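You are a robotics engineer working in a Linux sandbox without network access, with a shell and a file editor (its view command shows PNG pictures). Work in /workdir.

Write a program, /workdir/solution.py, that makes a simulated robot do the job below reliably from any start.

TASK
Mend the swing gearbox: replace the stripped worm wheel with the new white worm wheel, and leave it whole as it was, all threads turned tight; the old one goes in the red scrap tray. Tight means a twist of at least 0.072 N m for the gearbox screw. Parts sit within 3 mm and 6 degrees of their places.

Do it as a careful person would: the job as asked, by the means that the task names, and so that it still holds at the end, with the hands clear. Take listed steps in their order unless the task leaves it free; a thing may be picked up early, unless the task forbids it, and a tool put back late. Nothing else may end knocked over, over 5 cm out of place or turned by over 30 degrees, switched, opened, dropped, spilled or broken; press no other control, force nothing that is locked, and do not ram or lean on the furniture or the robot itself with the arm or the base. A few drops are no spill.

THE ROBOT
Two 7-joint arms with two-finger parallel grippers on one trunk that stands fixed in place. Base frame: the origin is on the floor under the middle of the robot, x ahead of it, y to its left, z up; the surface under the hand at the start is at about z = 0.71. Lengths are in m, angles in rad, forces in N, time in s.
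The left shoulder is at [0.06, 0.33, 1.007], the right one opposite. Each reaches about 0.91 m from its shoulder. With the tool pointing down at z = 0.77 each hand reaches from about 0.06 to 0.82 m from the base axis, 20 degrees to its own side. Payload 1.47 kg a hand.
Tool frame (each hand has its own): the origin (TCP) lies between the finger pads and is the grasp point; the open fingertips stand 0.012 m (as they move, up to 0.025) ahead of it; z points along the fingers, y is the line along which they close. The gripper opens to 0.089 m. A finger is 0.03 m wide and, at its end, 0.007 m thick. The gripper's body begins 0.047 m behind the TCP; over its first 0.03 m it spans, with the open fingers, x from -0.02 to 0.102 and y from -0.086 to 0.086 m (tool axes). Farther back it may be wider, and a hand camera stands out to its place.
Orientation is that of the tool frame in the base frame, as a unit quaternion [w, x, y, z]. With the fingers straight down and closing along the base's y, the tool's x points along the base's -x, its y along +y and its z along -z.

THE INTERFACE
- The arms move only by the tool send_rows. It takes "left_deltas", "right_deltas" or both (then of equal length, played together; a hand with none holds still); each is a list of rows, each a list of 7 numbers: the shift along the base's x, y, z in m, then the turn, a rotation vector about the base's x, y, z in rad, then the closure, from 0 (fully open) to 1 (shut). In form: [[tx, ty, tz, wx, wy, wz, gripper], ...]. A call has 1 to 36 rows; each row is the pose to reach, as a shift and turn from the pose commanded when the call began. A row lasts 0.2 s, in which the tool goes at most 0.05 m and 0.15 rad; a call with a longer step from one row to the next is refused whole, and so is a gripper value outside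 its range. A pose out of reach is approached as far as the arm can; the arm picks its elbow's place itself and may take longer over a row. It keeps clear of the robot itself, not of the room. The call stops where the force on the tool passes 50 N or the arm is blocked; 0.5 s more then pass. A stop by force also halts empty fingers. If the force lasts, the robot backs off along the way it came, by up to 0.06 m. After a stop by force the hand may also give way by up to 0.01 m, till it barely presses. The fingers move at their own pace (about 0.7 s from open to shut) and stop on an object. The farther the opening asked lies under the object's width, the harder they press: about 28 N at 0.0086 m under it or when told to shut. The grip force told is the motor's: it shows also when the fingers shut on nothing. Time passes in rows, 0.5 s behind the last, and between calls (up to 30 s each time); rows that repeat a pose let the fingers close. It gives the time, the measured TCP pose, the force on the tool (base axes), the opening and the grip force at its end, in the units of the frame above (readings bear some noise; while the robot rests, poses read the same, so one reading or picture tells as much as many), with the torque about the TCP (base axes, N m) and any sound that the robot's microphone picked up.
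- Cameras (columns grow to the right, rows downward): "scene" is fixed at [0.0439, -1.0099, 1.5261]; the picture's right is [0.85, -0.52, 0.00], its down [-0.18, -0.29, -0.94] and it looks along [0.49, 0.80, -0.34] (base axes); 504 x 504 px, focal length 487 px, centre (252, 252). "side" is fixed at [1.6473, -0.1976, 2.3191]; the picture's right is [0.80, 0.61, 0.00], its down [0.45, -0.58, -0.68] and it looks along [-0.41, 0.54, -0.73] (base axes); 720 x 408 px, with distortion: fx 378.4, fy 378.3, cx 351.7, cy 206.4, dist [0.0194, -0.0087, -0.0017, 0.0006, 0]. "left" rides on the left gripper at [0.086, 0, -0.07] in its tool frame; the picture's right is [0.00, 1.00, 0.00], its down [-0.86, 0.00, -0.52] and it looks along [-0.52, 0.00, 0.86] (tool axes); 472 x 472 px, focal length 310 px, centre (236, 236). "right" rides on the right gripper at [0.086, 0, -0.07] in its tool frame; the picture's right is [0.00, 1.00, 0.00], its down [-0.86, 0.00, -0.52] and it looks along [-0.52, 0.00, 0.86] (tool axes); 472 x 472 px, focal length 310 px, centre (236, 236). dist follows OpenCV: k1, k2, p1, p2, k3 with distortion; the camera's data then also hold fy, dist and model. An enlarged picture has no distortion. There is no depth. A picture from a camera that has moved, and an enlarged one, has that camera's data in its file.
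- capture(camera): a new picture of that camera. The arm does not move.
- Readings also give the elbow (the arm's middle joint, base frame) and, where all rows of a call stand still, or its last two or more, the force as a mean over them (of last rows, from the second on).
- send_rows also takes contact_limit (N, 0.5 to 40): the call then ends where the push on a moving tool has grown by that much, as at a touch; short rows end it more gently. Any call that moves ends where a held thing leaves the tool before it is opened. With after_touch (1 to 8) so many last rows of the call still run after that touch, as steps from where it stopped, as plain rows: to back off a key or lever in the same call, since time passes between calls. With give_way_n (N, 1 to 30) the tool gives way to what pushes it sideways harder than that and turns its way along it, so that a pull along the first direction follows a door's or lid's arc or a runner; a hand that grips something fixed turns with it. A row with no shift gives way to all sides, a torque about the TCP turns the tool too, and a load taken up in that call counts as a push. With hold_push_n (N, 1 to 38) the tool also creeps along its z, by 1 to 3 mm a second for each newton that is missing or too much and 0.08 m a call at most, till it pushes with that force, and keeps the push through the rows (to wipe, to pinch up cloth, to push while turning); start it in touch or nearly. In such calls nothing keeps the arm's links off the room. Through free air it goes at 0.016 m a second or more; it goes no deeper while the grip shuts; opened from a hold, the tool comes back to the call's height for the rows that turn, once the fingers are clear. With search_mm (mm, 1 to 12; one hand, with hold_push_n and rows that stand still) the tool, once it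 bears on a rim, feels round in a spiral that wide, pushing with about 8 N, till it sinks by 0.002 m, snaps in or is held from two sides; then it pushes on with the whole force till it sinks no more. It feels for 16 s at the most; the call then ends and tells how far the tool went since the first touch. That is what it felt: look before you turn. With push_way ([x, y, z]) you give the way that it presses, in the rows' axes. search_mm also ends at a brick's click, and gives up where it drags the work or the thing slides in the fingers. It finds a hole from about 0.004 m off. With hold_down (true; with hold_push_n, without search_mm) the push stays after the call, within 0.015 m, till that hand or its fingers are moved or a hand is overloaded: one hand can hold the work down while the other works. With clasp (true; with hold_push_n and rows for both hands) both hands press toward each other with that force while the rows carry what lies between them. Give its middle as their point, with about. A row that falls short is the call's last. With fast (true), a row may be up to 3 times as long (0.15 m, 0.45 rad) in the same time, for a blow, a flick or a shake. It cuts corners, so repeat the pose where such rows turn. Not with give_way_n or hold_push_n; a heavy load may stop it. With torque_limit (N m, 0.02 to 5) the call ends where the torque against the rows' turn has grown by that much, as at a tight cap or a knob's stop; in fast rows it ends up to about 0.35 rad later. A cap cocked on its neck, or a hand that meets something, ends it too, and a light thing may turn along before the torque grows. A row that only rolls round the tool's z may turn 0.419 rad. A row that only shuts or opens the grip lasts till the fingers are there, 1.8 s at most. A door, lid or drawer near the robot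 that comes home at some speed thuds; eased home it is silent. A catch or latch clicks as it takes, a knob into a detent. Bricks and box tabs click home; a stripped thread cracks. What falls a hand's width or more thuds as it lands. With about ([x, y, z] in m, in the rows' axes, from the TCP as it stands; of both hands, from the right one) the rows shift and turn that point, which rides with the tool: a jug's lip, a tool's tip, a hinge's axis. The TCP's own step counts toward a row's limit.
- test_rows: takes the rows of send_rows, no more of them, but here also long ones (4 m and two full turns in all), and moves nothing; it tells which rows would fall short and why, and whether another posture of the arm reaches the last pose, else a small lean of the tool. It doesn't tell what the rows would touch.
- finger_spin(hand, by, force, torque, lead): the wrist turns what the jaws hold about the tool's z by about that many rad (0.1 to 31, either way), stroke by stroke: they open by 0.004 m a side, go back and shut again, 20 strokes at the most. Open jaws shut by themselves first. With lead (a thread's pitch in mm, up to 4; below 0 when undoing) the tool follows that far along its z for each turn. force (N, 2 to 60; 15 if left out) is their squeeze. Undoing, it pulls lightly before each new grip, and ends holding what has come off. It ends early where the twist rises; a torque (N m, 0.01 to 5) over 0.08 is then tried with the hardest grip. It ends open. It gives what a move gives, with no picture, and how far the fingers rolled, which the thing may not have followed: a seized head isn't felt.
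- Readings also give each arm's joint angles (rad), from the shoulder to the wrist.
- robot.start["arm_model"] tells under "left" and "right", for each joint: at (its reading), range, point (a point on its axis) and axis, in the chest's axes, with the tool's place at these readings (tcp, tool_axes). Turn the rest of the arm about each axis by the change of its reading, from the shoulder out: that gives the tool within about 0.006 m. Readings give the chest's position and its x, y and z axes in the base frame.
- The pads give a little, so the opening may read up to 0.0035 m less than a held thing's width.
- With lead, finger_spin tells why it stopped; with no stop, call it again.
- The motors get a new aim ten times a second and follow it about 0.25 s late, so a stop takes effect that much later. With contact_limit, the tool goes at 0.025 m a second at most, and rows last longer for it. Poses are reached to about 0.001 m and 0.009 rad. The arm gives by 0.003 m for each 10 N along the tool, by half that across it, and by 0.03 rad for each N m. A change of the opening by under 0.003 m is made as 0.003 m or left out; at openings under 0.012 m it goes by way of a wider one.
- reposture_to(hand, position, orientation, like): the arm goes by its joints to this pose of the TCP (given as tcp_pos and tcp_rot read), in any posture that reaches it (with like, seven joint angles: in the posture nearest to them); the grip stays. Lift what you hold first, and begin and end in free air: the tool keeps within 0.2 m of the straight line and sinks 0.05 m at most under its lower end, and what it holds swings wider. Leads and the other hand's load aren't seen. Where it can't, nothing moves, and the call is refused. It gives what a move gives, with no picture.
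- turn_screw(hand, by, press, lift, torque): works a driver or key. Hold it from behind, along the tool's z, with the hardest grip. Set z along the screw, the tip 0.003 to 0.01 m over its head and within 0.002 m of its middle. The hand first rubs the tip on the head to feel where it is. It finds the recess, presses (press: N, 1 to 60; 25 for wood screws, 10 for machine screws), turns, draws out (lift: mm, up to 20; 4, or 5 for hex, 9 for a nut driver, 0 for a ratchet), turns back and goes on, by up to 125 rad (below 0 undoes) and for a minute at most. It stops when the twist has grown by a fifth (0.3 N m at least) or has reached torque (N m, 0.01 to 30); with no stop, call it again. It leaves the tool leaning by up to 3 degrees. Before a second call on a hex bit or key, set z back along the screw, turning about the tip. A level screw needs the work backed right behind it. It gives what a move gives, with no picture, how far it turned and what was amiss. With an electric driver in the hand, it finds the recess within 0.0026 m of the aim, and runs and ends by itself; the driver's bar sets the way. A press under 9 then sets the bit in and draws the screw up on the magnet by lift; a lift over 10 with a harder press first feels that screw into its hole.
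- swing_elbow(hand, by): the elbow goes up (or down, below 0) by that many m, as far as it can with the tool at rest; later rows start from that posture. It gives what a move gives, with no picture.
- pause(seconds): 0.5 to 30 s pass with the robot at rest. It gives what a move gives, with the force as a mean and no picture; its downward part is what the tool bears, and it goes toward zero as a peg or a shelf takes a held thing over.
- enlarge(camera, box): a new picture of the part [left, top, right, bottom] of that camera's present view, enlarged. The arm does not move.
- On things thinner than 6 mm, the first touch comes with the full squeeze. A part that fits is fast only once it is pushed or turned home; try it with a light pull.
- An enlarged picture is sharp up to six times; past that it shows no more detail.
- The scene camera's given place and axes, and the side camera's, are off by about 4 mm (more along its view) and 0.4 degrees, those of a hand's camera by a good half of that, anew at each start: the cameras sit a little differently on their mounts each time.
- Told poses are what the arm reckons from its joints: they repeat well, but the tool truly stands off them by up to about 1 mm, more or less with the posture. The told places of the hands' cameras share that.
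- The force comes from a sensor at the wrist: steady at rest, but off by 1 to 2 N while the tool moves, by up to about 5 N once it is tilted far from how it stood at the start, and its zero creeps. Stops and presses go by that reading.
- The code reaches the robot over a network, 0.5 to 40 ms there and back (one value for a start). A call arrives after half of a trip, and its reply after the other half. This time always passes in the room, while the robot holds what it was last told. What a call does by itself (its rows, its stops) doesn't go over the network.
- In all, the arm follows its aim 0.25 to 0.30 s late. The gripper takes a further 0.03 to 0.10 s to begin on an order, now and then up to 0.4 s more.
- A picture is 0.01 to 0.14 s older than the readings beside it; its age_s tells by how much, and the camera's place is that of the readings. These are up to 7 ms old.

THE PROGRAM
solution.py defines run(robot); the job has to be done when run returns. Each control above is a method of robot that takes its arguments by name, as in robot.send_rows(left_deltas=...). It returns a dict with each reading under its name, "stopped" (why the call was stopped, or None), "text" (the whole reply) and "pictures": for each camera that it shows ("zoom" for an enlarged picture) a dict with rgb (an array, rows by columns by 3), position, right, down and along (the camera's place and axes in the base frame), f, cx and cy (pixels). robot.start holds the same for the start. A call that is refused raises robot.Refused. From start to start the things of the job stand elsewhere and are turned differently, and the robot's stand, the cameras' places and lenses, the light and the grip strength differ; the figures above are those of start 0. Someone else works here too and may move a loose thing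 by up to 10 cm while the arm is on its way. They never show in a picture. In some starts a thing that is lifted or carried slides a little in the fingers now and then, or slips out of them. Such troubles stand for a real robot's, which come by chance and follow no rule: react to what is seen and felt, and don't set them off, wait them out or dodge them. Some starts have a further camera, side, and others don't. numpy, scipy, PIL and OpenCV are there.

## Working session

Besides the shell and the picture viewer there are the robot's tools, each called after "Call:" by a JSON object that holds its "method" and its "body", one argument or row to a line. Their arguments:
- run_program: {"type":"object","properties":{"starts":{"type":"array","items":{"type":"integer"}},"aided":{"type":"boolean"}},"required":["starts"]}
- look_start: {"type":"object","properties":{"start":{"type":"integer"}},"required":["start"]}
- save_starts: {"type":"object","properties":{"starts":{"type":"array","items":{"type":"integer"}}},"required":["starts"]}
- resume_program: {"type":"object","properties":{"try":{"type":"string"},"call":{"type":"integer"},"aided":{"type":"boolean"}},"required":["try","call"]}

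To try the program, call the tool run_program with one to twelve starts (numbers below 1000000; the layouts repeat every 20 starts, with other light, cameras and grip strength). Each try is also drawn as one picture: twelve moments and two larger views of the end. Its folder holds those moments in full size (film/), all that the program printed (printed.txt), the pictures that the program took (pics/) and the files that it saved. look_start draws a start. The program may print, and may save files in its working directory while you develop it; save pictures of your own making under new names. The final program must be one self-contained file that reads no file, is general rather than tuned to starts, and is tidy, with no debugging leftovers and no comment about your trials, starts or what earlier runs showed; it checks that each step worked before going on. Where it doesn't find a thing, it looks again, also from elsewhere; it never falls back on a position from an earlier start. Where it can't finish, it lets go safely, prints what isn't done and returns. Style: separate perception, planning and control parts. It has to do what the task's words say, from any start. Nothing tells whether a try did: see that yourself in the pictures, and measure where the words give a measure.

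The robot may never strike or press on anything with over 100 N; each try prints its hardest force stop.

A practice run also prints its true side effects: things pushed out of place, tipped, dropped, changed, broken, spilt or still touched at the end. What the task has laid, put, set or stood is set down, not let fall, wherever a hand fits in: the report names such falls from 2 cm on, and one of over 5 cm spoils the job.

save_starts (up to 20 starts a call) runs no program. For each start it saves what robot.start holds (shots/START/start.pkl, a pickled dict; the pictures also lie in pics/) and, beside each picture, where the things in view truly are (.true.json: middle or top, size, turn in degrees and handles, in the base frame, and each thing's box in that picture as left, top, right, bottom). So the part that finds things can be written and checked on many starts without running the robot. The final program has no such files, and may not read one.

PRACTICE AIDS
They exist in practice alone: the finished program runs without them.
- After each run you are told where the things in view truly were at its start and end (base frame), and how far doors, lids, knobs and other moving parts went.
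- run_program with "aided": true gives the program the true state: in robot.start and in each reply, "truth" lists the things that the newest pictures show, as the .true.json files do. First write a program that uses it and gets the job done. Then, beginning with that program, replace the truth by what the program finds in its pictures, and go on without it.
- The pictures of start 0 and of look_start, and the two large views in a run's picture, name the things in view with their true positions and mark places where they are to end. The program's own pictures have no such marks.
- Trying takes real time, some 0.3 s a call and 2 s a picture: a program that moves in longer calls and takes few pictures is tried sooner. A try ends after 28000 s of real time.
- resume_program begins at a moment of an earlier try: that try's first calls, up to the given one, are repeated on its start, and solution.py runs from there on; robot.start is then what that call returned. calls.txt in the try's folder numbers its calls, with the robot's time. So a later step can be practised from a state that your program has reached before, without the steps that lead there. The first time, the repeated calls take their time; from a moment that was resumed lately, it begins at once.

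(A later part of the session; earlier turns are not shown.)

Call:
{"method": "run_program", "body": {
  "starts": [1012,1013,1014,1015,1016,1017,1018,1019,1020,1021,1022,1023]
}}

```text
start 1012: the program ran to its end; ended at 1433 s after 683 calls; force stops 0; side effects: none; picture: runs/068_start1012/film.png
truly, at the start (base frame, m): pedestal fan motor middle [0.61, -0.054, 0.766], turned -92.0 degrees; white worm wheel middle [0.667, -0.273, 0.736], turned 34.0 degrees; black gearbox cover middle [0.608, -0.104, 0.788], turned -93.0 degrees; gearbox screw middle [0.578, -0.073, 0.773], turned -92.0 degrees; gearbox screw middle [0.575, -0.133, 0.773], turned -92.0 degrees; gearbox screw middle [0.637, -0.136, 0.773], turned -92.0 degrees; cream pull knob middle [0.608, -0.104, 0.823], turned -92.0 degrees; gear scrap top [0.622, 0.143, 0.714], turned -85.0 degrees; blue screwdriver middle [0.562, -0.295, 0.733], turned -90.0 degrees; red scrap tray middle [0.622, 0.143, 0.722], turned -85.0 degrees; gear board middle [0.61, -0.296, 0.721], turned -90.0 degrees; gearbox leaflet middle [0.806, -0.048, 0.844], turned -90.0 degrees
truly, at the end (base frame, m): pedestal fan motor middle [0.609, -0.054, 0.766], turned -93.0 degrees; white worm wheel middle [0.606, -0.104, 0.772], turned -24.0 degrees; black gearbox cover middle [0.606, -0.105, 0.788], turned -93.0 degrees; gearbox screw middle [0.577, -0.073, 0.773], turned -168.0 degrees; gearbox screw middle [0.573, -0.133, 0.773], turned -68.0 degrees; gearbox screw middle [0.635, -0.136, 0.773], turned -154.0 degrees; cream pull knob middle [0.606, -0.104, 0.823], turned -93.0 degrees; stripped worm wheel middle [0.622, 0.145, 0.732], turned -71.0 degrees; gear scrap top [0.622, 0.143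, 0.714], turned -85.0 degrees; blue screwdriver middle [0.564, -0.294, 0.733], turned -91.0 degrees; gear board middle [0.611, -0.296, 0.721], turned -91.0 degrees
truly, parts that move: red side cutters handle turns from 0 (shut) to 38 (open) degrees: -0 at the start, -0 to -0 on the way, -0 at the end
The gearbox is mended.

start 1013: the program ran to its end; ended at 1460 s after 706 calls; force stops 0; side effects: none; picture: runs/068_start1013/film.png
truly, at the start (base frame, m): pedestal fan motor middle [0.446, 0.047, 0.766], turned -75.0 degrees; white worm wheel middle [0.572, -0.187, 0.737], turned -165.0 degrees; black gearbox cover middle [0.459, -0.002, 0.788], turned -75.0 degrees; gearbox screw middle [0.421, 0.019, 0.773], turned -75.0 degrees; gearbox screw middle [0.437, -0.038, 0.773], turned -75.0 degrees; gearbox screw middle [0.497, -0.023, 0.773], turned -75.0 degrees; cream pull knob middle [0.459, -0.002, 0.823], turned -75.0 degrees; gear scrap top [0.515, 0.23, 0.714], turned -90.0 degrees; blue screwdriver middle [0.467, -0.19, 0.733], turned -90.0 degrees; gear board middle [0.515, -0.19, 0.721], turned -90.0 degrees; red scrap tray middle [0.515, 0.23, 0.722], turned -90.0 degrees; gearbox leaflet middle [0.706, 0.052, 0.844], turned -90.0 degrees
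truly, at the end (base frame, m): pedestal fan motor middle [0.445, 0.045, 0.766], turned -76.0 degrees; white worm wheel middle [0.457, -0.003, 0.772], turned -171.0 degrees; black gearbox cover middle [0.457, -0.004, 0.788], turned -75.0 degrees; gearbox screw middle [0.42, 0.018, 0.773], turned -137.0 degrees; gearbox screw middle [0.434, -0.04, 0.773], turned -41.0 degrees; gearbox screw middle [0.495, -0.025, 0.773], turned -131.0 degrees; cream pull knob middle [0.457, -0.004, 0.823], turned -76.0 degrees; stripped worm wheel middle [0.515, 0.231, 0.732], turned -48.0 degrees; gear scrap top [0.515, 0.23, 0.714], turned -90.0 degrees; blue screwdriver middle [0.468, -0.19, 0.733], turned -91.0 degrees; red scrap tray middle [0.515, 0.23, 0.722], turned -90.0 degrees; gear board middle [0.515, -0.19, 0.721], turned -90.0 degrees; copper wire middle [0.63, 0.483, 0.718]
truly, parts that move: red side cutters handle turns from 0 (shut) to 38 (open) degrees: -0 at the start, -0 to -0 on the way, -0 at the end
Trouble: what the right hand held has slipped from it.
Trouble: what the right hand held has slipped from it.
The gearbox is mended.

start 1014: the program ran to its end; ended at 1454 s after 692 calls; force stops 0; side effects: none; picture: runs/068_start1014/film.png
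truly, at the start (base frame, m): pedestal fan motor middle [0.465, -0.094, 0.766], turned -92.0 degrees; white worm wheel middle [0.574, -0.318, 0.736], turned 109.0 degrees; black gearbox cover middle [0.464, -0.144, 0.788], turned -92.0 degrees; gearbox screw middle [0.434, -0.113, 0.773], turned -92.0 degrees; gearbox screw middle [0.432, -0.173, 0.773], turned -92.0 degrees; gearbox screw middle [0.494, -0.175, 0.773], turned -92.0 degrees; cream pull knob middle [0.464, -0.144, 0.823], turned -92.0 degrees; gear scrap top [0.515, 0.109, 0.714], turned -95.0 degrees; blue screwdriver middle [0.467, -0.34, 0.733], turned -90.0 degrees; red scrap tray middle [0.515, 0.109, 0.722], turned -95.0 degrees; gear board middle [0.515, -0.34, 0.721], turned -90.0 degrees; gearbox leaflet middle [0.706, -0.098, 0.844], turned -90.0 degrees
truly, at the end (base frame, m): pedestal fan motor middle [0.464, -0.095, 0.766], turned -93.0 degrees; white worm wheel middle [0.461, -0.145, 0.772], turned 55.0 degrees; black gearbox cover middle [0.461, -0.145, 0.788], turned -93.0 degrees; gearbox screw middle [0.432, -0.114, 0.773], turned -179.0 degrees; gearbox screw middle [0.429, -0.174, 0.773], turned -66.0 degrees; gearbox screw middle [0.491, -0.176, 0.773], turned -148.0 degrees; cream pull knob middle [0.461, -0.145, 0.823], turned -92.0 degrees; stripped worm wheel middle [0.515, 0.111, 0.732], turned 98.0 degrees; gear scrap top [0.515, 0.109, 0.714], turned -95.0 degrees; blue screwdriver middle [0.468, -0.338, 0.733], turned -91.0 degrees; gear board middle [0.515, -0.34, 0.721], turned -90.0 degrees; wire spool middle [0.35, 0.794, 0.785], turned -90.0 degrees; copper wire middle [0.63, 0.333, 0.718]
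truly, parts that move: red side cutters handle turns from 0 (shut) to 38 (open) degrees: -0 at the start, -0 to -0 on the way, -0 at the end
Trouble: the fingers did not find the stripped wheel.
The gearbox is mended.

start 1015: the program ran to its end; ended at 1417 s after 670 calls; force stops 0; side effects: none; picture: runs/068_start1015/film.png
truly, at the start (base frame, m): pedestal fan motor middle [0.534, 0.001, 0.766], turned -92.0 degrees; white worm wheel middle [0.62, -0.164, 0.736], turned -34.0 degrees; black gearbox cover middle [0.532, -0.049, 0.788], turned -92.0 degrees; gearbox screw middle [0.502, -0.018, 0.773], turned -92.0 degrees; gearbox screw middle [0.501, -0.078, 0.773], turned -92.0 degrees; gearbox screw middle [0.563, -0.08, 0.773], turned -92.0 degrees; cream pull knob middle [0.532, -0.049, 0.823], turned -92.0 degrees; gear scrap top [0.571, 0.191, 0.714], turned -93.0 degrees; red scrap tray middle [0.571, 0.191, 0.722], turned -93.0 degrees; blue screwdriver middle [0.517, -0.24, 0.733], turned -90.0 degrees; gearbox leaflet middle [0.756, 0.002, 0.844], turned -90.0 degrees; copper wire middle [0.68, 0.433, 0.718]; gear board middle [0.565, -0.24, 0.721], turned -90.0 degrees; work cloth middle [0.928, 0.193, 0.711], its own corners [[0.647, 0.591, 0.712], [0.697, -0.223, 0.71], [1.175, -0.161, 0.71], [1.165, 0.575, 0.711]], 100% lying open
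truly, at the end (base frame, m): pedestal fan motor middle [0.533, 0.0, 0.766], turned -92.0 degrees; white worm wheel middle [0.532, -0.05, 0.772], turned -103.0 degrees; black gearbox cover middle [0.531, -0.05, 0.788], turned -92.0 degrees; gearbox screw middle [0.502, -0.019, 0.773], turned -173.0 degrees; gearbox screw middle [0.499, -0.079, 0.773], turned -85.0 degrees; gearbox screw middle [0.561, -0.081, 0.773], turned -154.0 degrees; cream pull knob middle [0.531, -0.05, 0.823], turned -92.0 degrees; stripped worm wheel middle [0.571, 0.193, 0.732], turned -68.0 degrees; gear scrap top [0.571, 0.191, 0.714], turned -93.0 degrees; blue screwdriver middle [0.52, -0.239, 0.733], turned -90.0 degrees; gear board middle [0.566, -0.24, 0.721], turned -90.0 degrees; copper wire middle [0.68, 0.433, 0.718]
truly, parts that move: red side cutters handle turns from 0 (shut) to 38 (open) degrees: -0 at the start, -0 to -0 on the way, -0 at the end
The gearbox is mended.

start 1016: the program ran to its end; ended at 2062 s after 1002 calls; force stops 0; side effects: none; picture: runs/068_start1016/film.png
truly, at the start (base frame, m): pedestal fan motor middle [0.57, -0.002, 0.766], turned -84.0 degrees; white worm wheel middle [0.661, -0.153, 0.736], turned 6.0 degrees; black gearbox cover middle [0.576, -0.052, 0.788], turned -84.0 degrees; gearbox screw middle [0.542, -0.026, 0.773], turned -84.0 degrees; gearbox screw middle [0.548, -0.085, 0.773], turned -84.0 degrees; gearbox screw middle [0.61, -0.079, 0.773], turned -84.0 degrees; cream pull knob middle [0.576, -0.052, 0.823], turned -84.0 degrees; gear scrap top [0.619, 0.181, 0.714], turned -88.0 degrees; blue screwdriver middle [0.567, -0.24, 0.733], turned -90.0 degrees; gear board middle [0.615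, -0.24, 0.721], turned -90.0 degrees; red scrap tray middle [0.619, 0.181, 0.722], turned -88.0 degrees
truly, at the end (base frame, m): pedestal fan motor middle [0.569, -0.005, 0.766], turned -84.0 degrees; white worm wheel middle [0.574, -0.055, 0.772], turned -55.0 degrees; black gearbox cover middle [0.574, -0.055, 0.788], turned -84.0 degrees; gearbox screw middle [0.54, -0.028, 0.773], turned 135.0 degrees; gearbox screw middle [0.546, -0.088, 0.773], turned -49.0 degrees; gearbox screw middle [0.608, -0.081, 0.773], turned -148.0 degrees; cream pull knob middle [0.574, -0.055, 0.823], turned -83.0 degrees; stripped worm wheel middle [0.618, 0.184, 0.732], turned -57.0 degrees; gear scrap top [0.619, 0.181, 0.714], turned -88.0 degrees; blue screwdriver middle [0.569, -0.24, 0.733], turned -90.0 degrees; gear board middle [0.616, -0.242, 0.721], turned -91.0 degrees
truly, parts that move: red side cutters handle turns from 0 (shut) to 38 (open) degrees: -0 at the start, -0 to -0 on the way, -0 at the end; orange side cutters handle turns from 0 (shut) to 38 (open) degrees: 0 at the start, 0 to 0 on the way, 0 at the end
Trouble: a screw is not in its hole.
Trouble: the screw is not to be seen.
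Trouble: a screw could not be turned tight.
Trouble: the screwdriver's tip is not to be seen.
The gearbox is mended.

start 1017: the program ran to its end; ended at 1393 s after 643 calls; force stops 0; side effects: none; picture: runs/068_start1017/film.png
truly, at the start (base frame, m): pedestal fan motor middle [0.395, 0.012, 0.766], turned -73.0 degrees; white worm wheel middle [0.595, -0.282, 0.736], turned 104.0 degrees; black gearbox cover middle [0.41, -0.036, 0.788], turned -73.0 degrees; gearbox screw middle [0.371, -0.016, 0.773], turned -73.0 degrees; gearbox screw middle [0.389, -0.074, 0.773], turned -73.0 degrees; gearbox screw middle [0.448, -0.055, 0.773], turned -73.0 degrees; cream pull knob middle [0.41, -0.036, 0.823], turned -73.0 degrees; gear scrap top [0.568, 0.102, 0.714], turned -83.0 degrees; blue screwdriver middle [0.517, -0.29, 0.733], turned -90.0 degrees; gear board middle [0.565, -0.29, 0.721], turned -90.0 degrees; red scrap tray middle [0.568, 0.102, 0.722], turned -83.0 degrees; gearbox leaflet middle [0.756, -0.048, 0.844], turned -90.0 degrees
truly, at the end (base frame, m): pedestal fan motor middle [0.394, 0.01, 0.766], turned -73.0 degrees; white worm wheel middle [0.409, -0.037, 0.772], turned 65.0 degrees; brass clutch collar middle [0.409, -0.037, 0.795], turned -73.0 degrees; black gearbox cover middle [0.409, -0.038, 0.788], turned -73.0 degrees; gearbox screw middle [0.37, -0.018, 0.773], turned -126.0 degrees; gearbox screw middle [0.388, -0.075, 0.773], turned -38.0 degrees; gearbox screw middle [0.447, -0.057, 0.773], turned -128.0 degrees; cream pull knob middle [0.409, -0.038, 0.823], turned -72.0 degrees; stripped worm wheel middle [0.568, 0.103, 0.732], turned -58.0 degrees; gear scrap top [0.568, 0.102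, 0.714], turned -83.0 degrees; blue screwdriver middle [0.519, -0.29, 0.733], turned -91.0 degrees; gear board middle [0.565, -0.29, 0.721], turned -90.0 degrees
The gearbox is mended.

start 1018: the program ran to its end; ended at 1465 s after 714 calls; force stops 0; side effects: none; picture: runs/068_start1018/film.png
truly, at the start (base frame, m): pedestal fan motor middle [0.385, -0.004, 0.766], turned -136.0 degrees; white worm wheel middle [0.587, -0.253, 0.736], turned -60.0 degrees; black gearbox cover middle [0.349, -0.039, 0.788], turned -136.0 degrees; gearbox screw middle [0.349, 0.004, 0.773], turned -136.0 degrees; gearbox screw middle [0.306, -0.038, 0.773], turned -136.0 degrees; gearbox screw middle [0.349, -0.082, 0.773], turned -136.0 degrees; cream pull knob middle [0.349, -0.039, 0.823], turned -136.0 degrees; gear scrap top [0.519, 0.212, 0.714], turned -79.0 degrees; blue screwdriver middle [0.462, -0.246, 0.733], turned -88.0 degrees; gear board middle [0.51, -0.244, 0.721], turned -88.0 degrees; red scrap tray middle [0.519, 0.212, 0.722], turned -79.0 degrees; gearbox leaflet middle [0.706, 0.002, 0.844], turned -90.0 degrees
truly, at the end (base frame, m): pedestal fan motor middle [0.383, -0.006, 0.766], turned -135.0 degrees; white worm wheel middle [0.348, -0.04, 0.772], turned -163.0 degrees; brass clutch collar middle [0.347, -0.041, 0.795], turned 83.0 degrees; black gearbox cover middle [0.347, -0.041, 0.788], turned -135.0 degrees; gearbox screw middle [0.347, 0.002, 0.773], turned -97.0 degrees; gearbox screw middle [0.304, -0.04, 0.773], turned 168.0 degrees; gearbox screw middle [0.348, -0.084, 0.773], turned -97.0 degrees; cream pull knob middle [0.348, -0.041, 0.823], turned -135.0 degrees; stripped worm wheel middle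 [0.52, 0.211, 0.732], turned -111.0 degrees; gear scrap top [0.519, 0.212, 0.714], turned -79.0 degrees; blue screwdriver middle [0.465, -0.244, 0.733], turned -88.0 degrees; gear board middle [0.511, -0.244, 0.721], turned -88.0 degrees; copper wire middle [0.63, 0.433, 0.718]; red scrap tray middle [0.519, 0.212, 0.722], turned -79.0 degrees
truly, parts that move: red side cutters handle turns from 0 (shut) to 38 (open) degrees: -0 at the start, -0 to -0 on the way, -0 at the end
Trouble: the collar does not stand where it was put.
Trouble: the collar is not to be seen from close by.
The gearbox is mended.

start 1019: the program ran to its end; ended at 1427 s after 679 calls; force stops 0; side effects: none; picture: runs/068_start1019/film.png
truly, at the start (base frame, m): pedestal fan motor middle [0.468, -0.002, 0.766], turned -98.0 degrees; white worm wheel middle [0.579, -0.221, 0.736], turned 12.0 degrees; black gearbox cover middle [0.461, -0.051, 0.788], turned -98.0 degrees; gearbox screw middle [0.434, -0.017, 0.773], turned -98.0 degrees; gearbox screw middle [0.426, -0.076, 0.773], turned -98.0 degrees; gearbox screw middle [0.487, -0.085, 0.773], turned -98.0 degrees; cream pull knob middle [0.461, -0.051, 0.823], turned -98.0 degrees; gear scrap top [0.518, 0.206, 0.714], turned -87.0 degrees; red scrap tray middle [0.518, 0.206, 0.722], turned -87.0 degrees; blue screwdriver middle [0.467, -0.24, 0.733], turned -90.0 degrees; gear board middle [0.515, -0.24, 0.721], turned -90.0 degrees; copper wire middle [0.63, 0.433, 0.718]; gearbox leaflet middle [0.706, 0.002, 0.844], turned -90.0 degrees
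truly, at the end (base frame, m): pedestal fan motor middle [0.468, -0.003, 0.766], turned -98.0 degrees; white worm wheel middle [0.46, -0.052, 0.772], turned -59.0 degrees; black gearbox cover middle [0.46, -0.053, 0.788], turned -97.0 degrees; gearbox screw middle [0.434, -0.018, 0.773], turned -43.0 degrees; gearbox screw middle [0.425, -0.078, 0.773], turned -94.0 degrees; gearbox screw middle [0.487, -0.086, 0.773], turned 179.0 degrees; cream pull knob middle [0.46, -0.052, 0.823], turned -97.0 degrees; stripped worm wheel middle [0.519, 0.206, 0.732], turned -74.0 degrees; gear scrap top [0.518, 0.206, 0.714], turned -87.0 degrees; blue screwdriver middle [0.469, -0.239, 0.733], turned -91.0 degrees; gear board middle [0.515, -0.24, 0.721], turned -90.0 degrees; copper wire middle [0.63, 0.433, 0.718]; red scrap tray middle [0.518, 0.206, 0.722], turned -87.0 degrees
truly, parts that move: red side cutters handle turns from 0 (shut) to 38 (open) degrees: -0 at the start, -0 to -0 on the way, -0 at the end
The gearbox is mended.

start 1020: the program ran to its end; ended at 1372 s after 654 calls; force stops 0; side effects: none; picture: runs/068_start1020/film.png
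truly, at the start (base frame, m): pedestal fan motor middle [0.497, -0.101, 0.766], turned -88.0 degrees; white worm wheel middle [0.536, -0.286, 0.736], turned 135.0 degrees; black gearbox cover middle [0.498, -0.151, 0.788], turned -88.0 degrees; gearbox screw middle [0.53, -0.18, 0.773], turned -88.0 degrees; cream pull knob middle [0.498, -0.151, 0.823], turned -88.0 degrees; gear scrap top [0.509, 0.087, 0.714], turned -80.0 degrees; blue screwdriver middle [0.467, -0.34, 0.733], turned -90.0 degrees; red scrap tray middle [0.509, 0.087, 0.722], turned -80.0 degrees; gear board middle [0.515, -0.34, 0.721], turned -90.0 degrees; gearbox leaflet middle [0.706, -0.098, 0.844], turned -90.0 degrees; copper wire middle [0.63, 0.333, 0.718]
truly, at the end (base frame, m): pedestal fan motor middle [0.495, -0.103, 0.766], turned -89.0 degrees; white worm wheel middle [0.496, -0.153, 0.772], turned 80.0 degrees; black gearbox cover middle [0.496, -0.153, 0.788], turned -88.0 degrees; gearbox screw middle [0.464, -0.123, 0.773], turned -159.0 degrees; gearbox screw middle [0.465, -0.183, 0.773], turned -69.0 degrees; gearbox screw middle [0.527, -0.182, 0.773], turned -145.0 degrees; cream pull knob middle [0.496, -0.153, 0.823], turned -88.0 degrees; stripped worm wheel middle [0.509, 0.085, 0.732], turned -77.0 degrees; gear scrap top [0.509, 0.087, 0.714], turned -80.0 degrees; blue screwdriver middle [0.469, -0.34, 0.733], turned -90.0 degrees; gear board middle [0.515, -0.34, 0.721], turned -90.0 degrees; wire spool middle [0.35, 0.794, 0.785], turned -90.0 degrees; copper wire middle [0.63, 0.333, 0.718]
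truly, parts that move: red side cutters handle turns from 0 (shut) to 38 (open) degrees: -0 at the start, -0 to -0 on the way, -0 at the end
The gearbox is mended.

start 1021: the program ran to its end; ended at 1564 s after 760 calls; force stops 0; side effects: none; picture: runs/068_start1021/film.png
truly, at the start (base frame, m): pedestal fan motor middle [0.665, 0.045, 0.766], turned -90.0 degrees; white worm wheel middle [0.717, -0.14, 0.736], turned 73.0 degrees; black gearbox cover middle [0.665, -0.005, 0.788], turned -90.0 degrees; gearbox screw middle [0.634, 0.025, 0.773], turned -90.0 degrees; gearbox screw middle [0.634, -0.035, 0.773], turned -90.0 degrees; cream pull knob middle [0.665, -0.005, 0.823], turned -90.0 degrees; gear scrap top [0.676, 0.24, 0.714], turned -76.0 degrees; red scrap tray middle [0.676, 0.24, 0.722], turned -76.0 degrees; blue screwdriver middle [0.612, -0.187, 0.733], turned -88.0 degrees
truly, at the end (base frame, m): pedestal fan motor middle [0.664, 0.045, 0.766], turned -91.0 degrees; black gearbox cover middle [0.663, -0.006, 0.788], turned -91.0 degrees; gearbox screw middle [0.633, 0.025, 0.773], turned 175.0 degrees; gearbox screw middle [0.632, -0.035, 0.773], turned -64.0 degrees; gearbox screw middle [0.694, -0.036, 0.773], turned -158.0 degrees; cream pull knob middle [0.663, -0.005, 0.823], turned -90.0 degrees; stripped worm wheel middle [0.679, 0.241, 0.732], turned -64.0 degrees; gear scrap top [0.676, 0.24, 0.714], turned -76.0 degrees
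truly, parts that move: red side cutters handle turns from 0 (shut) to 38 (open) degrees: -0 at the start, -0 to -0 on the way, -0 at the end
Trouble: the fingers did not find the collar.
The gearbox is mended.

start 1022: the program ran to its end; ended at 1487 s after 721 calls; force stops 0; side effects: none; picture: runs/068_start1022/film.png
truly, at the start (base frame, m): pedestal fan motor middle [0.529, 0.009, 0.766], turned -91.0 degrees; white worm wheel middle [0.673, -0.203, 0.736], turned -73.0 degrees; black gearbox cover middle [0.528, -0.041, 0.788], turned -91.0 degrees; gearbox screw middle [0.498, -0.011, 0.773], turned -91.0 degrees; gearbox screw middle [0.497, -0.071, 0.773], turned -91.0 degrees; gearbox screw middle [0.559, -0.072, 0.773], turned -91.0 degrees; cream pull knob middle [0.528, -0.041, 0.823], turned -91.0 degrees; gear scrap top [0.621, 0.181, 0.714], turned -91.0 degrees; blue screwdriver middle [0.567, -0.24, 0.733], turned -90.0 degrees; gear board middle [0.615, -0.24, 0.721], turned -90.0 degrees; red scrap tray middle [0.621, 0.181, 0.722], turned -91.0 degrees; gearbox leaflet middle [0.806, 0.002, 0.844], turned -90.0 degrees
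truly, at the end (base frame, m): pedestal fan motor middle [0.53, 0.008, 0.766], turned -91.0 degrees; white worm wheel middle [0.529, -0.042, 0.772], turned -136.0 degrees; black gearbox cover middle [0.529, -0.042, 0.788], turned -90.0 degrees; gearbox screw middle [0.498, -0.011, 0.773], turned -175.0 degrees; gearbox screw middle [0.497, -0.071, 0.773], turned -76.0 degrees; gearbox screw middle [0.559, -0.072, 0.773], turned -146.0 degrees; cream pull knob middle [0.529, -0.042, 0.823], turned -88.0 degrees; stripped worm wheel middle [0.623, 0.182, 0.732], turned -68.0 degrees; gear scrap top [0.621, 0.181, 0.714], turned -91.0 degrees; blue screwdriver middle [0.568, -0.239, 0.734], turned -91.0 degrees; gear board middle [0.616, -0.24, 0.721], turned -90.0 degrees
truly, parts that move: red side cutters handle turns from 0 (shut) to 38 (open) degrees: -0 at the start, -0 to -0 on the way, -0 at the end
The gearbox is mended.

start 1023: the program ran to its end; ended at 1530 s after 739 calls; force stops 0; side effects: none; picture: runs/068_start1023/film.png
truly, at the start (base frame, m): pedestal fan motor middle [0.458, -0.098, 0.766], turned -83.0 degrees; white worm wheel middle [0.616, -0.312, 0.736], turned 158.0 degrees; black gearbox cover middle [0.464, -0.148, 0.788], turned -83.0 degrees; gearbox screw middle [0.43, -0.122, 0.773], turned -83.0 degrees; gearbox screw middle [0.437, -0.181, 0.773], turned -83.0 degrees; gearbox screw middle [0.499, -0.174, 0.773], turned -83.0 degrees; cream pull knob middle [0.464, -0.148, 0.823], turned -83.0 degrees; gear scrap top [0.612, 0.05, 0.714], turned -91.0 degrees; red scrap tray middle [0.612, 0.05, 0.722], turned -91.0 degrees; blue screwdriver middle [0.564, -0.341, 0.733], turned -90.0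 degrees; gear board middle [0.612, -0.342, 0.721], turned -90.0 degrees; gearbox leaflet middle [0.806, -0.098, 0.844], turned -90.0 degrees
truly, at the end (base frame, m): pedestal fan motor middle [0.457, -0.098, 0.766], turned -84.0 degrees; white worm wheel middle [0.462, -0.148, 0.772], turned 111.0 degrees; black gearbox cover middle [0.463, -0.148, 0.788], turned -84.0 degrees; gearbox screw middle [0.428, -0.121, 0.773], turned -146.0 degrees; gearbox screw middle [0.434, -0.181, 0.773], turned -49.0 degrees; gearbox screw middle [0.496, -0.175, 0.773], turned -137.0 degrees; cream pull knob middle [0.462, -0.148, 0.823], turned -83.0 degrees; stripped worm wheel middle [0.612, 0.053, 0.732], turned -68.0 degrees; gear scrap top [0.612, 0.05, 0.714], turned -91.0 degrees; blue screwdriver middle [0.566, -0.34, 0.733], turned -91.0 degrees; gear board middle [0.613, -0.342, 0.721], turned -91.0 degrees; wire spool middle [0.45, 0.794, 0.785], turned -90.0 degrees
truly, parts that move: red side cutters handle turns from 0 (shut) to 38 (open) degrees: -0 at the start, -0 to -0 on the way, -0 at the end
Trouble: the knob does not go down to its seat.
The gearbox is mended.
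```

```bash
cd /workdir && cmp solution.py tmp/final_068.py && echo same && wc -l solution.py && ls runs | tail -15 && ls runs/068_start1016*
```

```text
same
2391 solution.py
067_start420
067_start421
067_start422
068_start1012
068_start1013
068_start1014
068_start1015
068_start1016
068_start1017
068_start1018
068_start1019
068_start1020
068_start1021
068_start1022
068_start1023
calls.txt
film
film.png
pics
printed.txt
solution.py
```

View /workdir/runs/068_start1016/film.png

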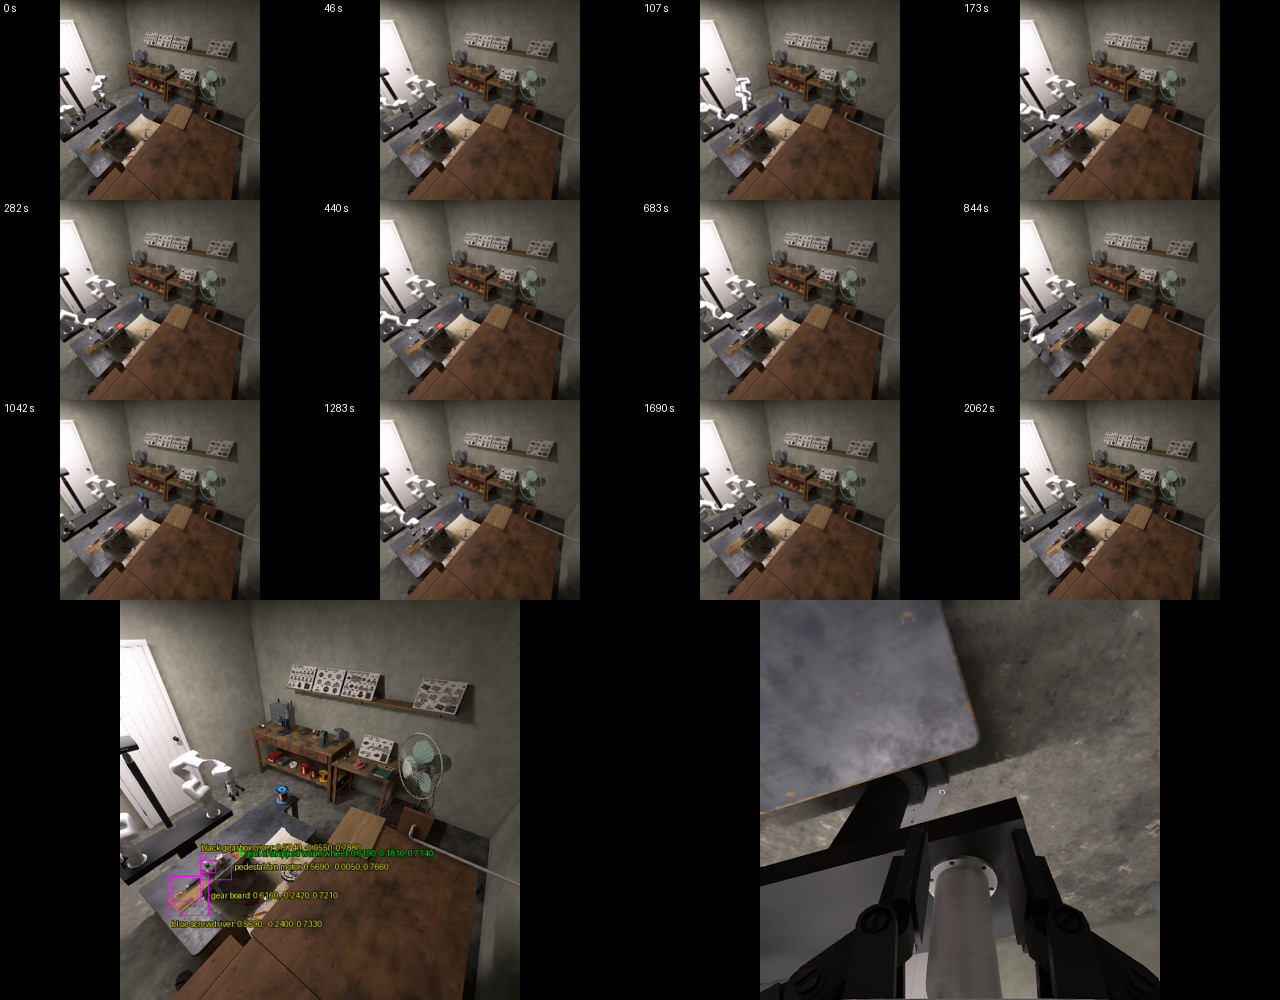

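```bash
cd /workdir && for s in 1013 1014 1016 1018 1021 1023; do echo "== $s"; cat runs/068_start$s/printed.txt; done
```

```text
== 1013
Trouble: what the right hand held has slipped from it.
Trouble: what the right hand held has slipped from it.
The gearbox is mended.
== 1014
Trouble: the fingers did not find the stripped wheel.
The gearbox is mended.
== 1016
Trouble: a screw is not in its hole.
Trouble: the screw is not to be seen.
Trouble: a screw could not be turned tight.
Trouble: the screwdriver's tip is not to be seen.
The gearbox is mended.
== 1018
Trouble: the collar does not stand where it was put.
Trouble: the collar is not to be seen from close by.
The gearbox is mended.
== 1021
Trouble: the fingers did not find the collar.
The gearbox is mended.
== 1023
Trouble: the knob does not go down to its seat.
The gearbox is mended.
```

```bash
cd /workdir && for s in 1016 1021; do ls runs/068_start$s/pics | grep png | tail -12; tail -30 runs/068_start$s/calls.txt | cut -c1-160; done; cat tools/grid.py 2>/dev/null || cat grid.py
```

```text
864_zoom.png
875_zoom.png
880_zoom.png
893_zoom.png
897_zoom.png
911_zoom.png
913_zoom.png
945_zoom.png
947_right.png
949_right.png
977_zoom.png
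981_zoom.png
973 2029.5 s send_rows
974 2030.2 s send_rows
975 2031.0 s send_rows
976 2031.8 s send_rows
977 2032.5 s send_rows
978 2033.3 s send_rows
979 2034.1 s send_rows
980 2034.8 s send_rows
981 2035.6 s send_rows
982 2036.4 s send_rows
983 2037.2 s send_rows
984 2037.9 s send_rows
985 2038.7 s send_rows
986 2040.3 s send_rows
987 2042.0 s send_rows
988 2042.8 s send_rows
989 2045.6 s send_rows
990 2047.2 s send_rows
991 2047.9 s send_rows
992 2048.7 s send_rows
993 2049.5 s send_rows
994 2051.3 s send_rows
995 2052.2 s send_rows
996 2054.8 s send_rows
997 2054.8 s capture
998 2056.6 s send_rows
999 2056.6 s capture
1000 2057.5 s send_rows
1001 2060.2 s send_rows
1002 2062.0 s reposture_to
685_zoom.png
689_zoom.png
703_zoom.png
707_zoom.png
721_zoom.png
725_zoom.png
760_zoom.png
766_zoom.png
768_zoom.png
774_zoom.png
819_right.png
821_right.png
731 1529.8 s send_rows
732 1530.6 s send_rows
733 1531.3 s send_rows
734 1532.1 s send_rows
735 1532.8 s send_rows
736 1533.6 s send_rows
737 1534.3 s send_rows
738 1535.1 s send_rows
739 1535.8 s send_rows
740 1536.6 s send_rows
741 1538.8 s send_rows
742 1540.7 s send_rows
743 1541.5 s send_rows
744 1544.3 s send_rows
745 1545.9 s send_rows
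746 1546.6 s send_rows
747 1547.4 s send_rows
748 1548.1 s send_rows
749 1548.9 s send_rows
750 1549.6 s send_rows
751 1550.4 s send_rows
752 1551.7 s send_rows
753 1552.8 s send_rows
754 1555.4 s send_rows
755 1555.4 s capture
756 1557.1 s send_rows
757 1557.1 s capture
758 1557.9 s send_rows
759 1561.5 s send_rows
760 1563.7 s reposture_to
import cv2,numpy as np,sys
# grid.py out cols size files...
out=sys.argv[1]; cols=int(sys.argv[2]); sz=int(sys.argv[3]); fs=sys.argv[4:]
ims=[]
for f in fs:
    im=cv2.imread(f)
    if im is None: print('missing',f); continue
    k=sz/max(im.shape[:2]); im=cv2.resize(im,None,fx=k,fy=k,interpolation=cv2.INTER_CUBIC if k>1 else cv2.INTER_AREA)
    c=np.zeros((sz,sz,3),np.uint8); c[:im.shape[0],:im.shape[1]]=im[:sz,:sz]
    lab='/'.join([p for p in f.split('/') if p not in('runs','pics')])[-34:]
    cv2.putText(c,lab,(3,14),0,0.45,(0,255,255),1); ims.append(c)
while len(ims)%cols: ims.append(np.zeros((sz,sz,3),np.uint8))
cv2.imwrite(out,np.vstack([np.hstack(ims[i:i+cols]) for i in range(0,len(ims),cols)]))
```

```bash
cd /workdir && grep -n "def \|^class " src/e_job.py
```

```text
7:class Standing:
18:class Scout:
27:    def __init__(self, left, right):
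36:    def search(self, arm, name, near, recognise):
45:    def search_gearbox(self, near):
46:        def recognise(view):
61:    def search_part(self, arm, part, near):
62:        def recognise(view):
71:    def search_fallen(self, arm, part, near):
76:        def is_new(view, place):
80:        def recognise(view):
88:    def examine(self, arm, part, near):
99:    def make_out(self, views, part, near, least):
104:        def is_free(lying):
114:    def lookalikes(self, part):
119:    def obstacles(self, part):
125:    def others(self, part):
129:    def lose(self, part, near):
133:    def sight_driver(self, near):
142:    def search_driver(self, near):
143:        def recognise(view):
149:    def search_tray(self, near):
152:    def survey(self):
178:    def choose_spot(self, part):
180:        def room(thing):
188:    def marks(self):
193:    def sight(self, layout, marks, near, within, axis, heading):
200:    def sight_gearbox(self, near, axis, within, heading):
203:    def inspect(self, heading=None):
218:    def inspect_rack(self):
231:    def inspect_cover(self):
241:    def hover(self, arm, part, top, aside=0.0):
250:    def locate(self, arm, part):
265:    def locate_fallen(self, arm, part):
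272:    def locate_driver(self):
287:class Gleaner:
293:    def __init__(self, scout):
298:    def next_pinch(self, arm, part, lying):
304:    def seize(self, arm, part, lying):
321:    def lean_heading(self, point, angle):
335:    def lean_over(self, point, heading, angle):
344:    def withdraw(self):
352:    def lay(self, xy, heading, angle=0.0):
361:    def turn_over(self, lying, pinch):
366:    def stand_up(self, part):
378:    def park(self):
391:class Fitter:
397:    def __init__(self, scout, gleaner):
402:    def grasp(self, arm, part, top, heading):
414:    def grasp_on_spindle(self, part, heading):
421:    def check_hold(self, part):
431:    def pull_knob(self):
459:    def lift_off(self, part):
472:    def take_off(self, part):
480:    def pick_up(self, arm, part):
496:    def fetch(self, arm, part):
510:    def set_down(self, xy, floor):
528:    def park(self):
542:    def square_cover(self):
553:    def put_on(self, part):
573:    def release(self, part):
577:    def remove(self, part):
581:    def mount(self, part):
586:    def mount_cover(self):
600:    def mount_knob(self):
616:    def scrap(self, part):
647:class Screwdriver:
655:    def __init__(self, scout):
662:    def neck(self):
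665:    def is_in(self, arm):
668:    def lift(self, place, heading, lean):
682:    def lay(self, *grip):
690:    def tidy(self):
706:    def advance_left(self):
713:    def withdraw_left(self):
718:    def hand_to_left(self):
734:    def take_from_left(self, from_behind):
751:    def fetch(self):
760:    def put_down(self):
774:    def tip_place(self):
777:    def bring_tip(self, goal, heading, dwell=0):
781:    def raise_tip(self):
784:    def carry_tip(self, goal, heading):
789:    def measure_tip(self, heading):
807:    def aim_at(self, screw):
821:    def loosen(self, screw):
826:    def tighten(self, screw):
842:class Screws:
845:    def __init__(self, scout, fitter, driver):
851:    def sight(self, screw):
859:    def close_in(self, screw):
870:    def stroke(self, low, way):
883:    def spin(self, screw, way, strokes):
898:    def undo(self, screw):
912:    def draw_out(self, screw):
928:    def pluck(self, screw):
940:    def lose(self, screw, near):
947:    def is_in_gearbox(self, screw):
955:    def is_in_rack(self, screw):
963:    def shake_out(self):
971:    def glean(self, screw):
986:    def retrieve(self, screw):
993:    def touch_tip(self):
1002:    def insert(self, hole, depth, beside, heading):
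1019:    def park(self):
1035:    def take_out(self, screw):
1043:    def put_in(self, screw):
1056:    def run_down(self, screw):
1067:    def tighten(self):
1085:class Job:
1088:    def __init__(self, robot):
1097:    def steps(self):
1117:    def survey(self):
1122:    def tried(self, action):
1131:    def let_go(self):
1139:    def attempt(self, step):
1146:    def run(self, steps):
1155:def run(robot):
```

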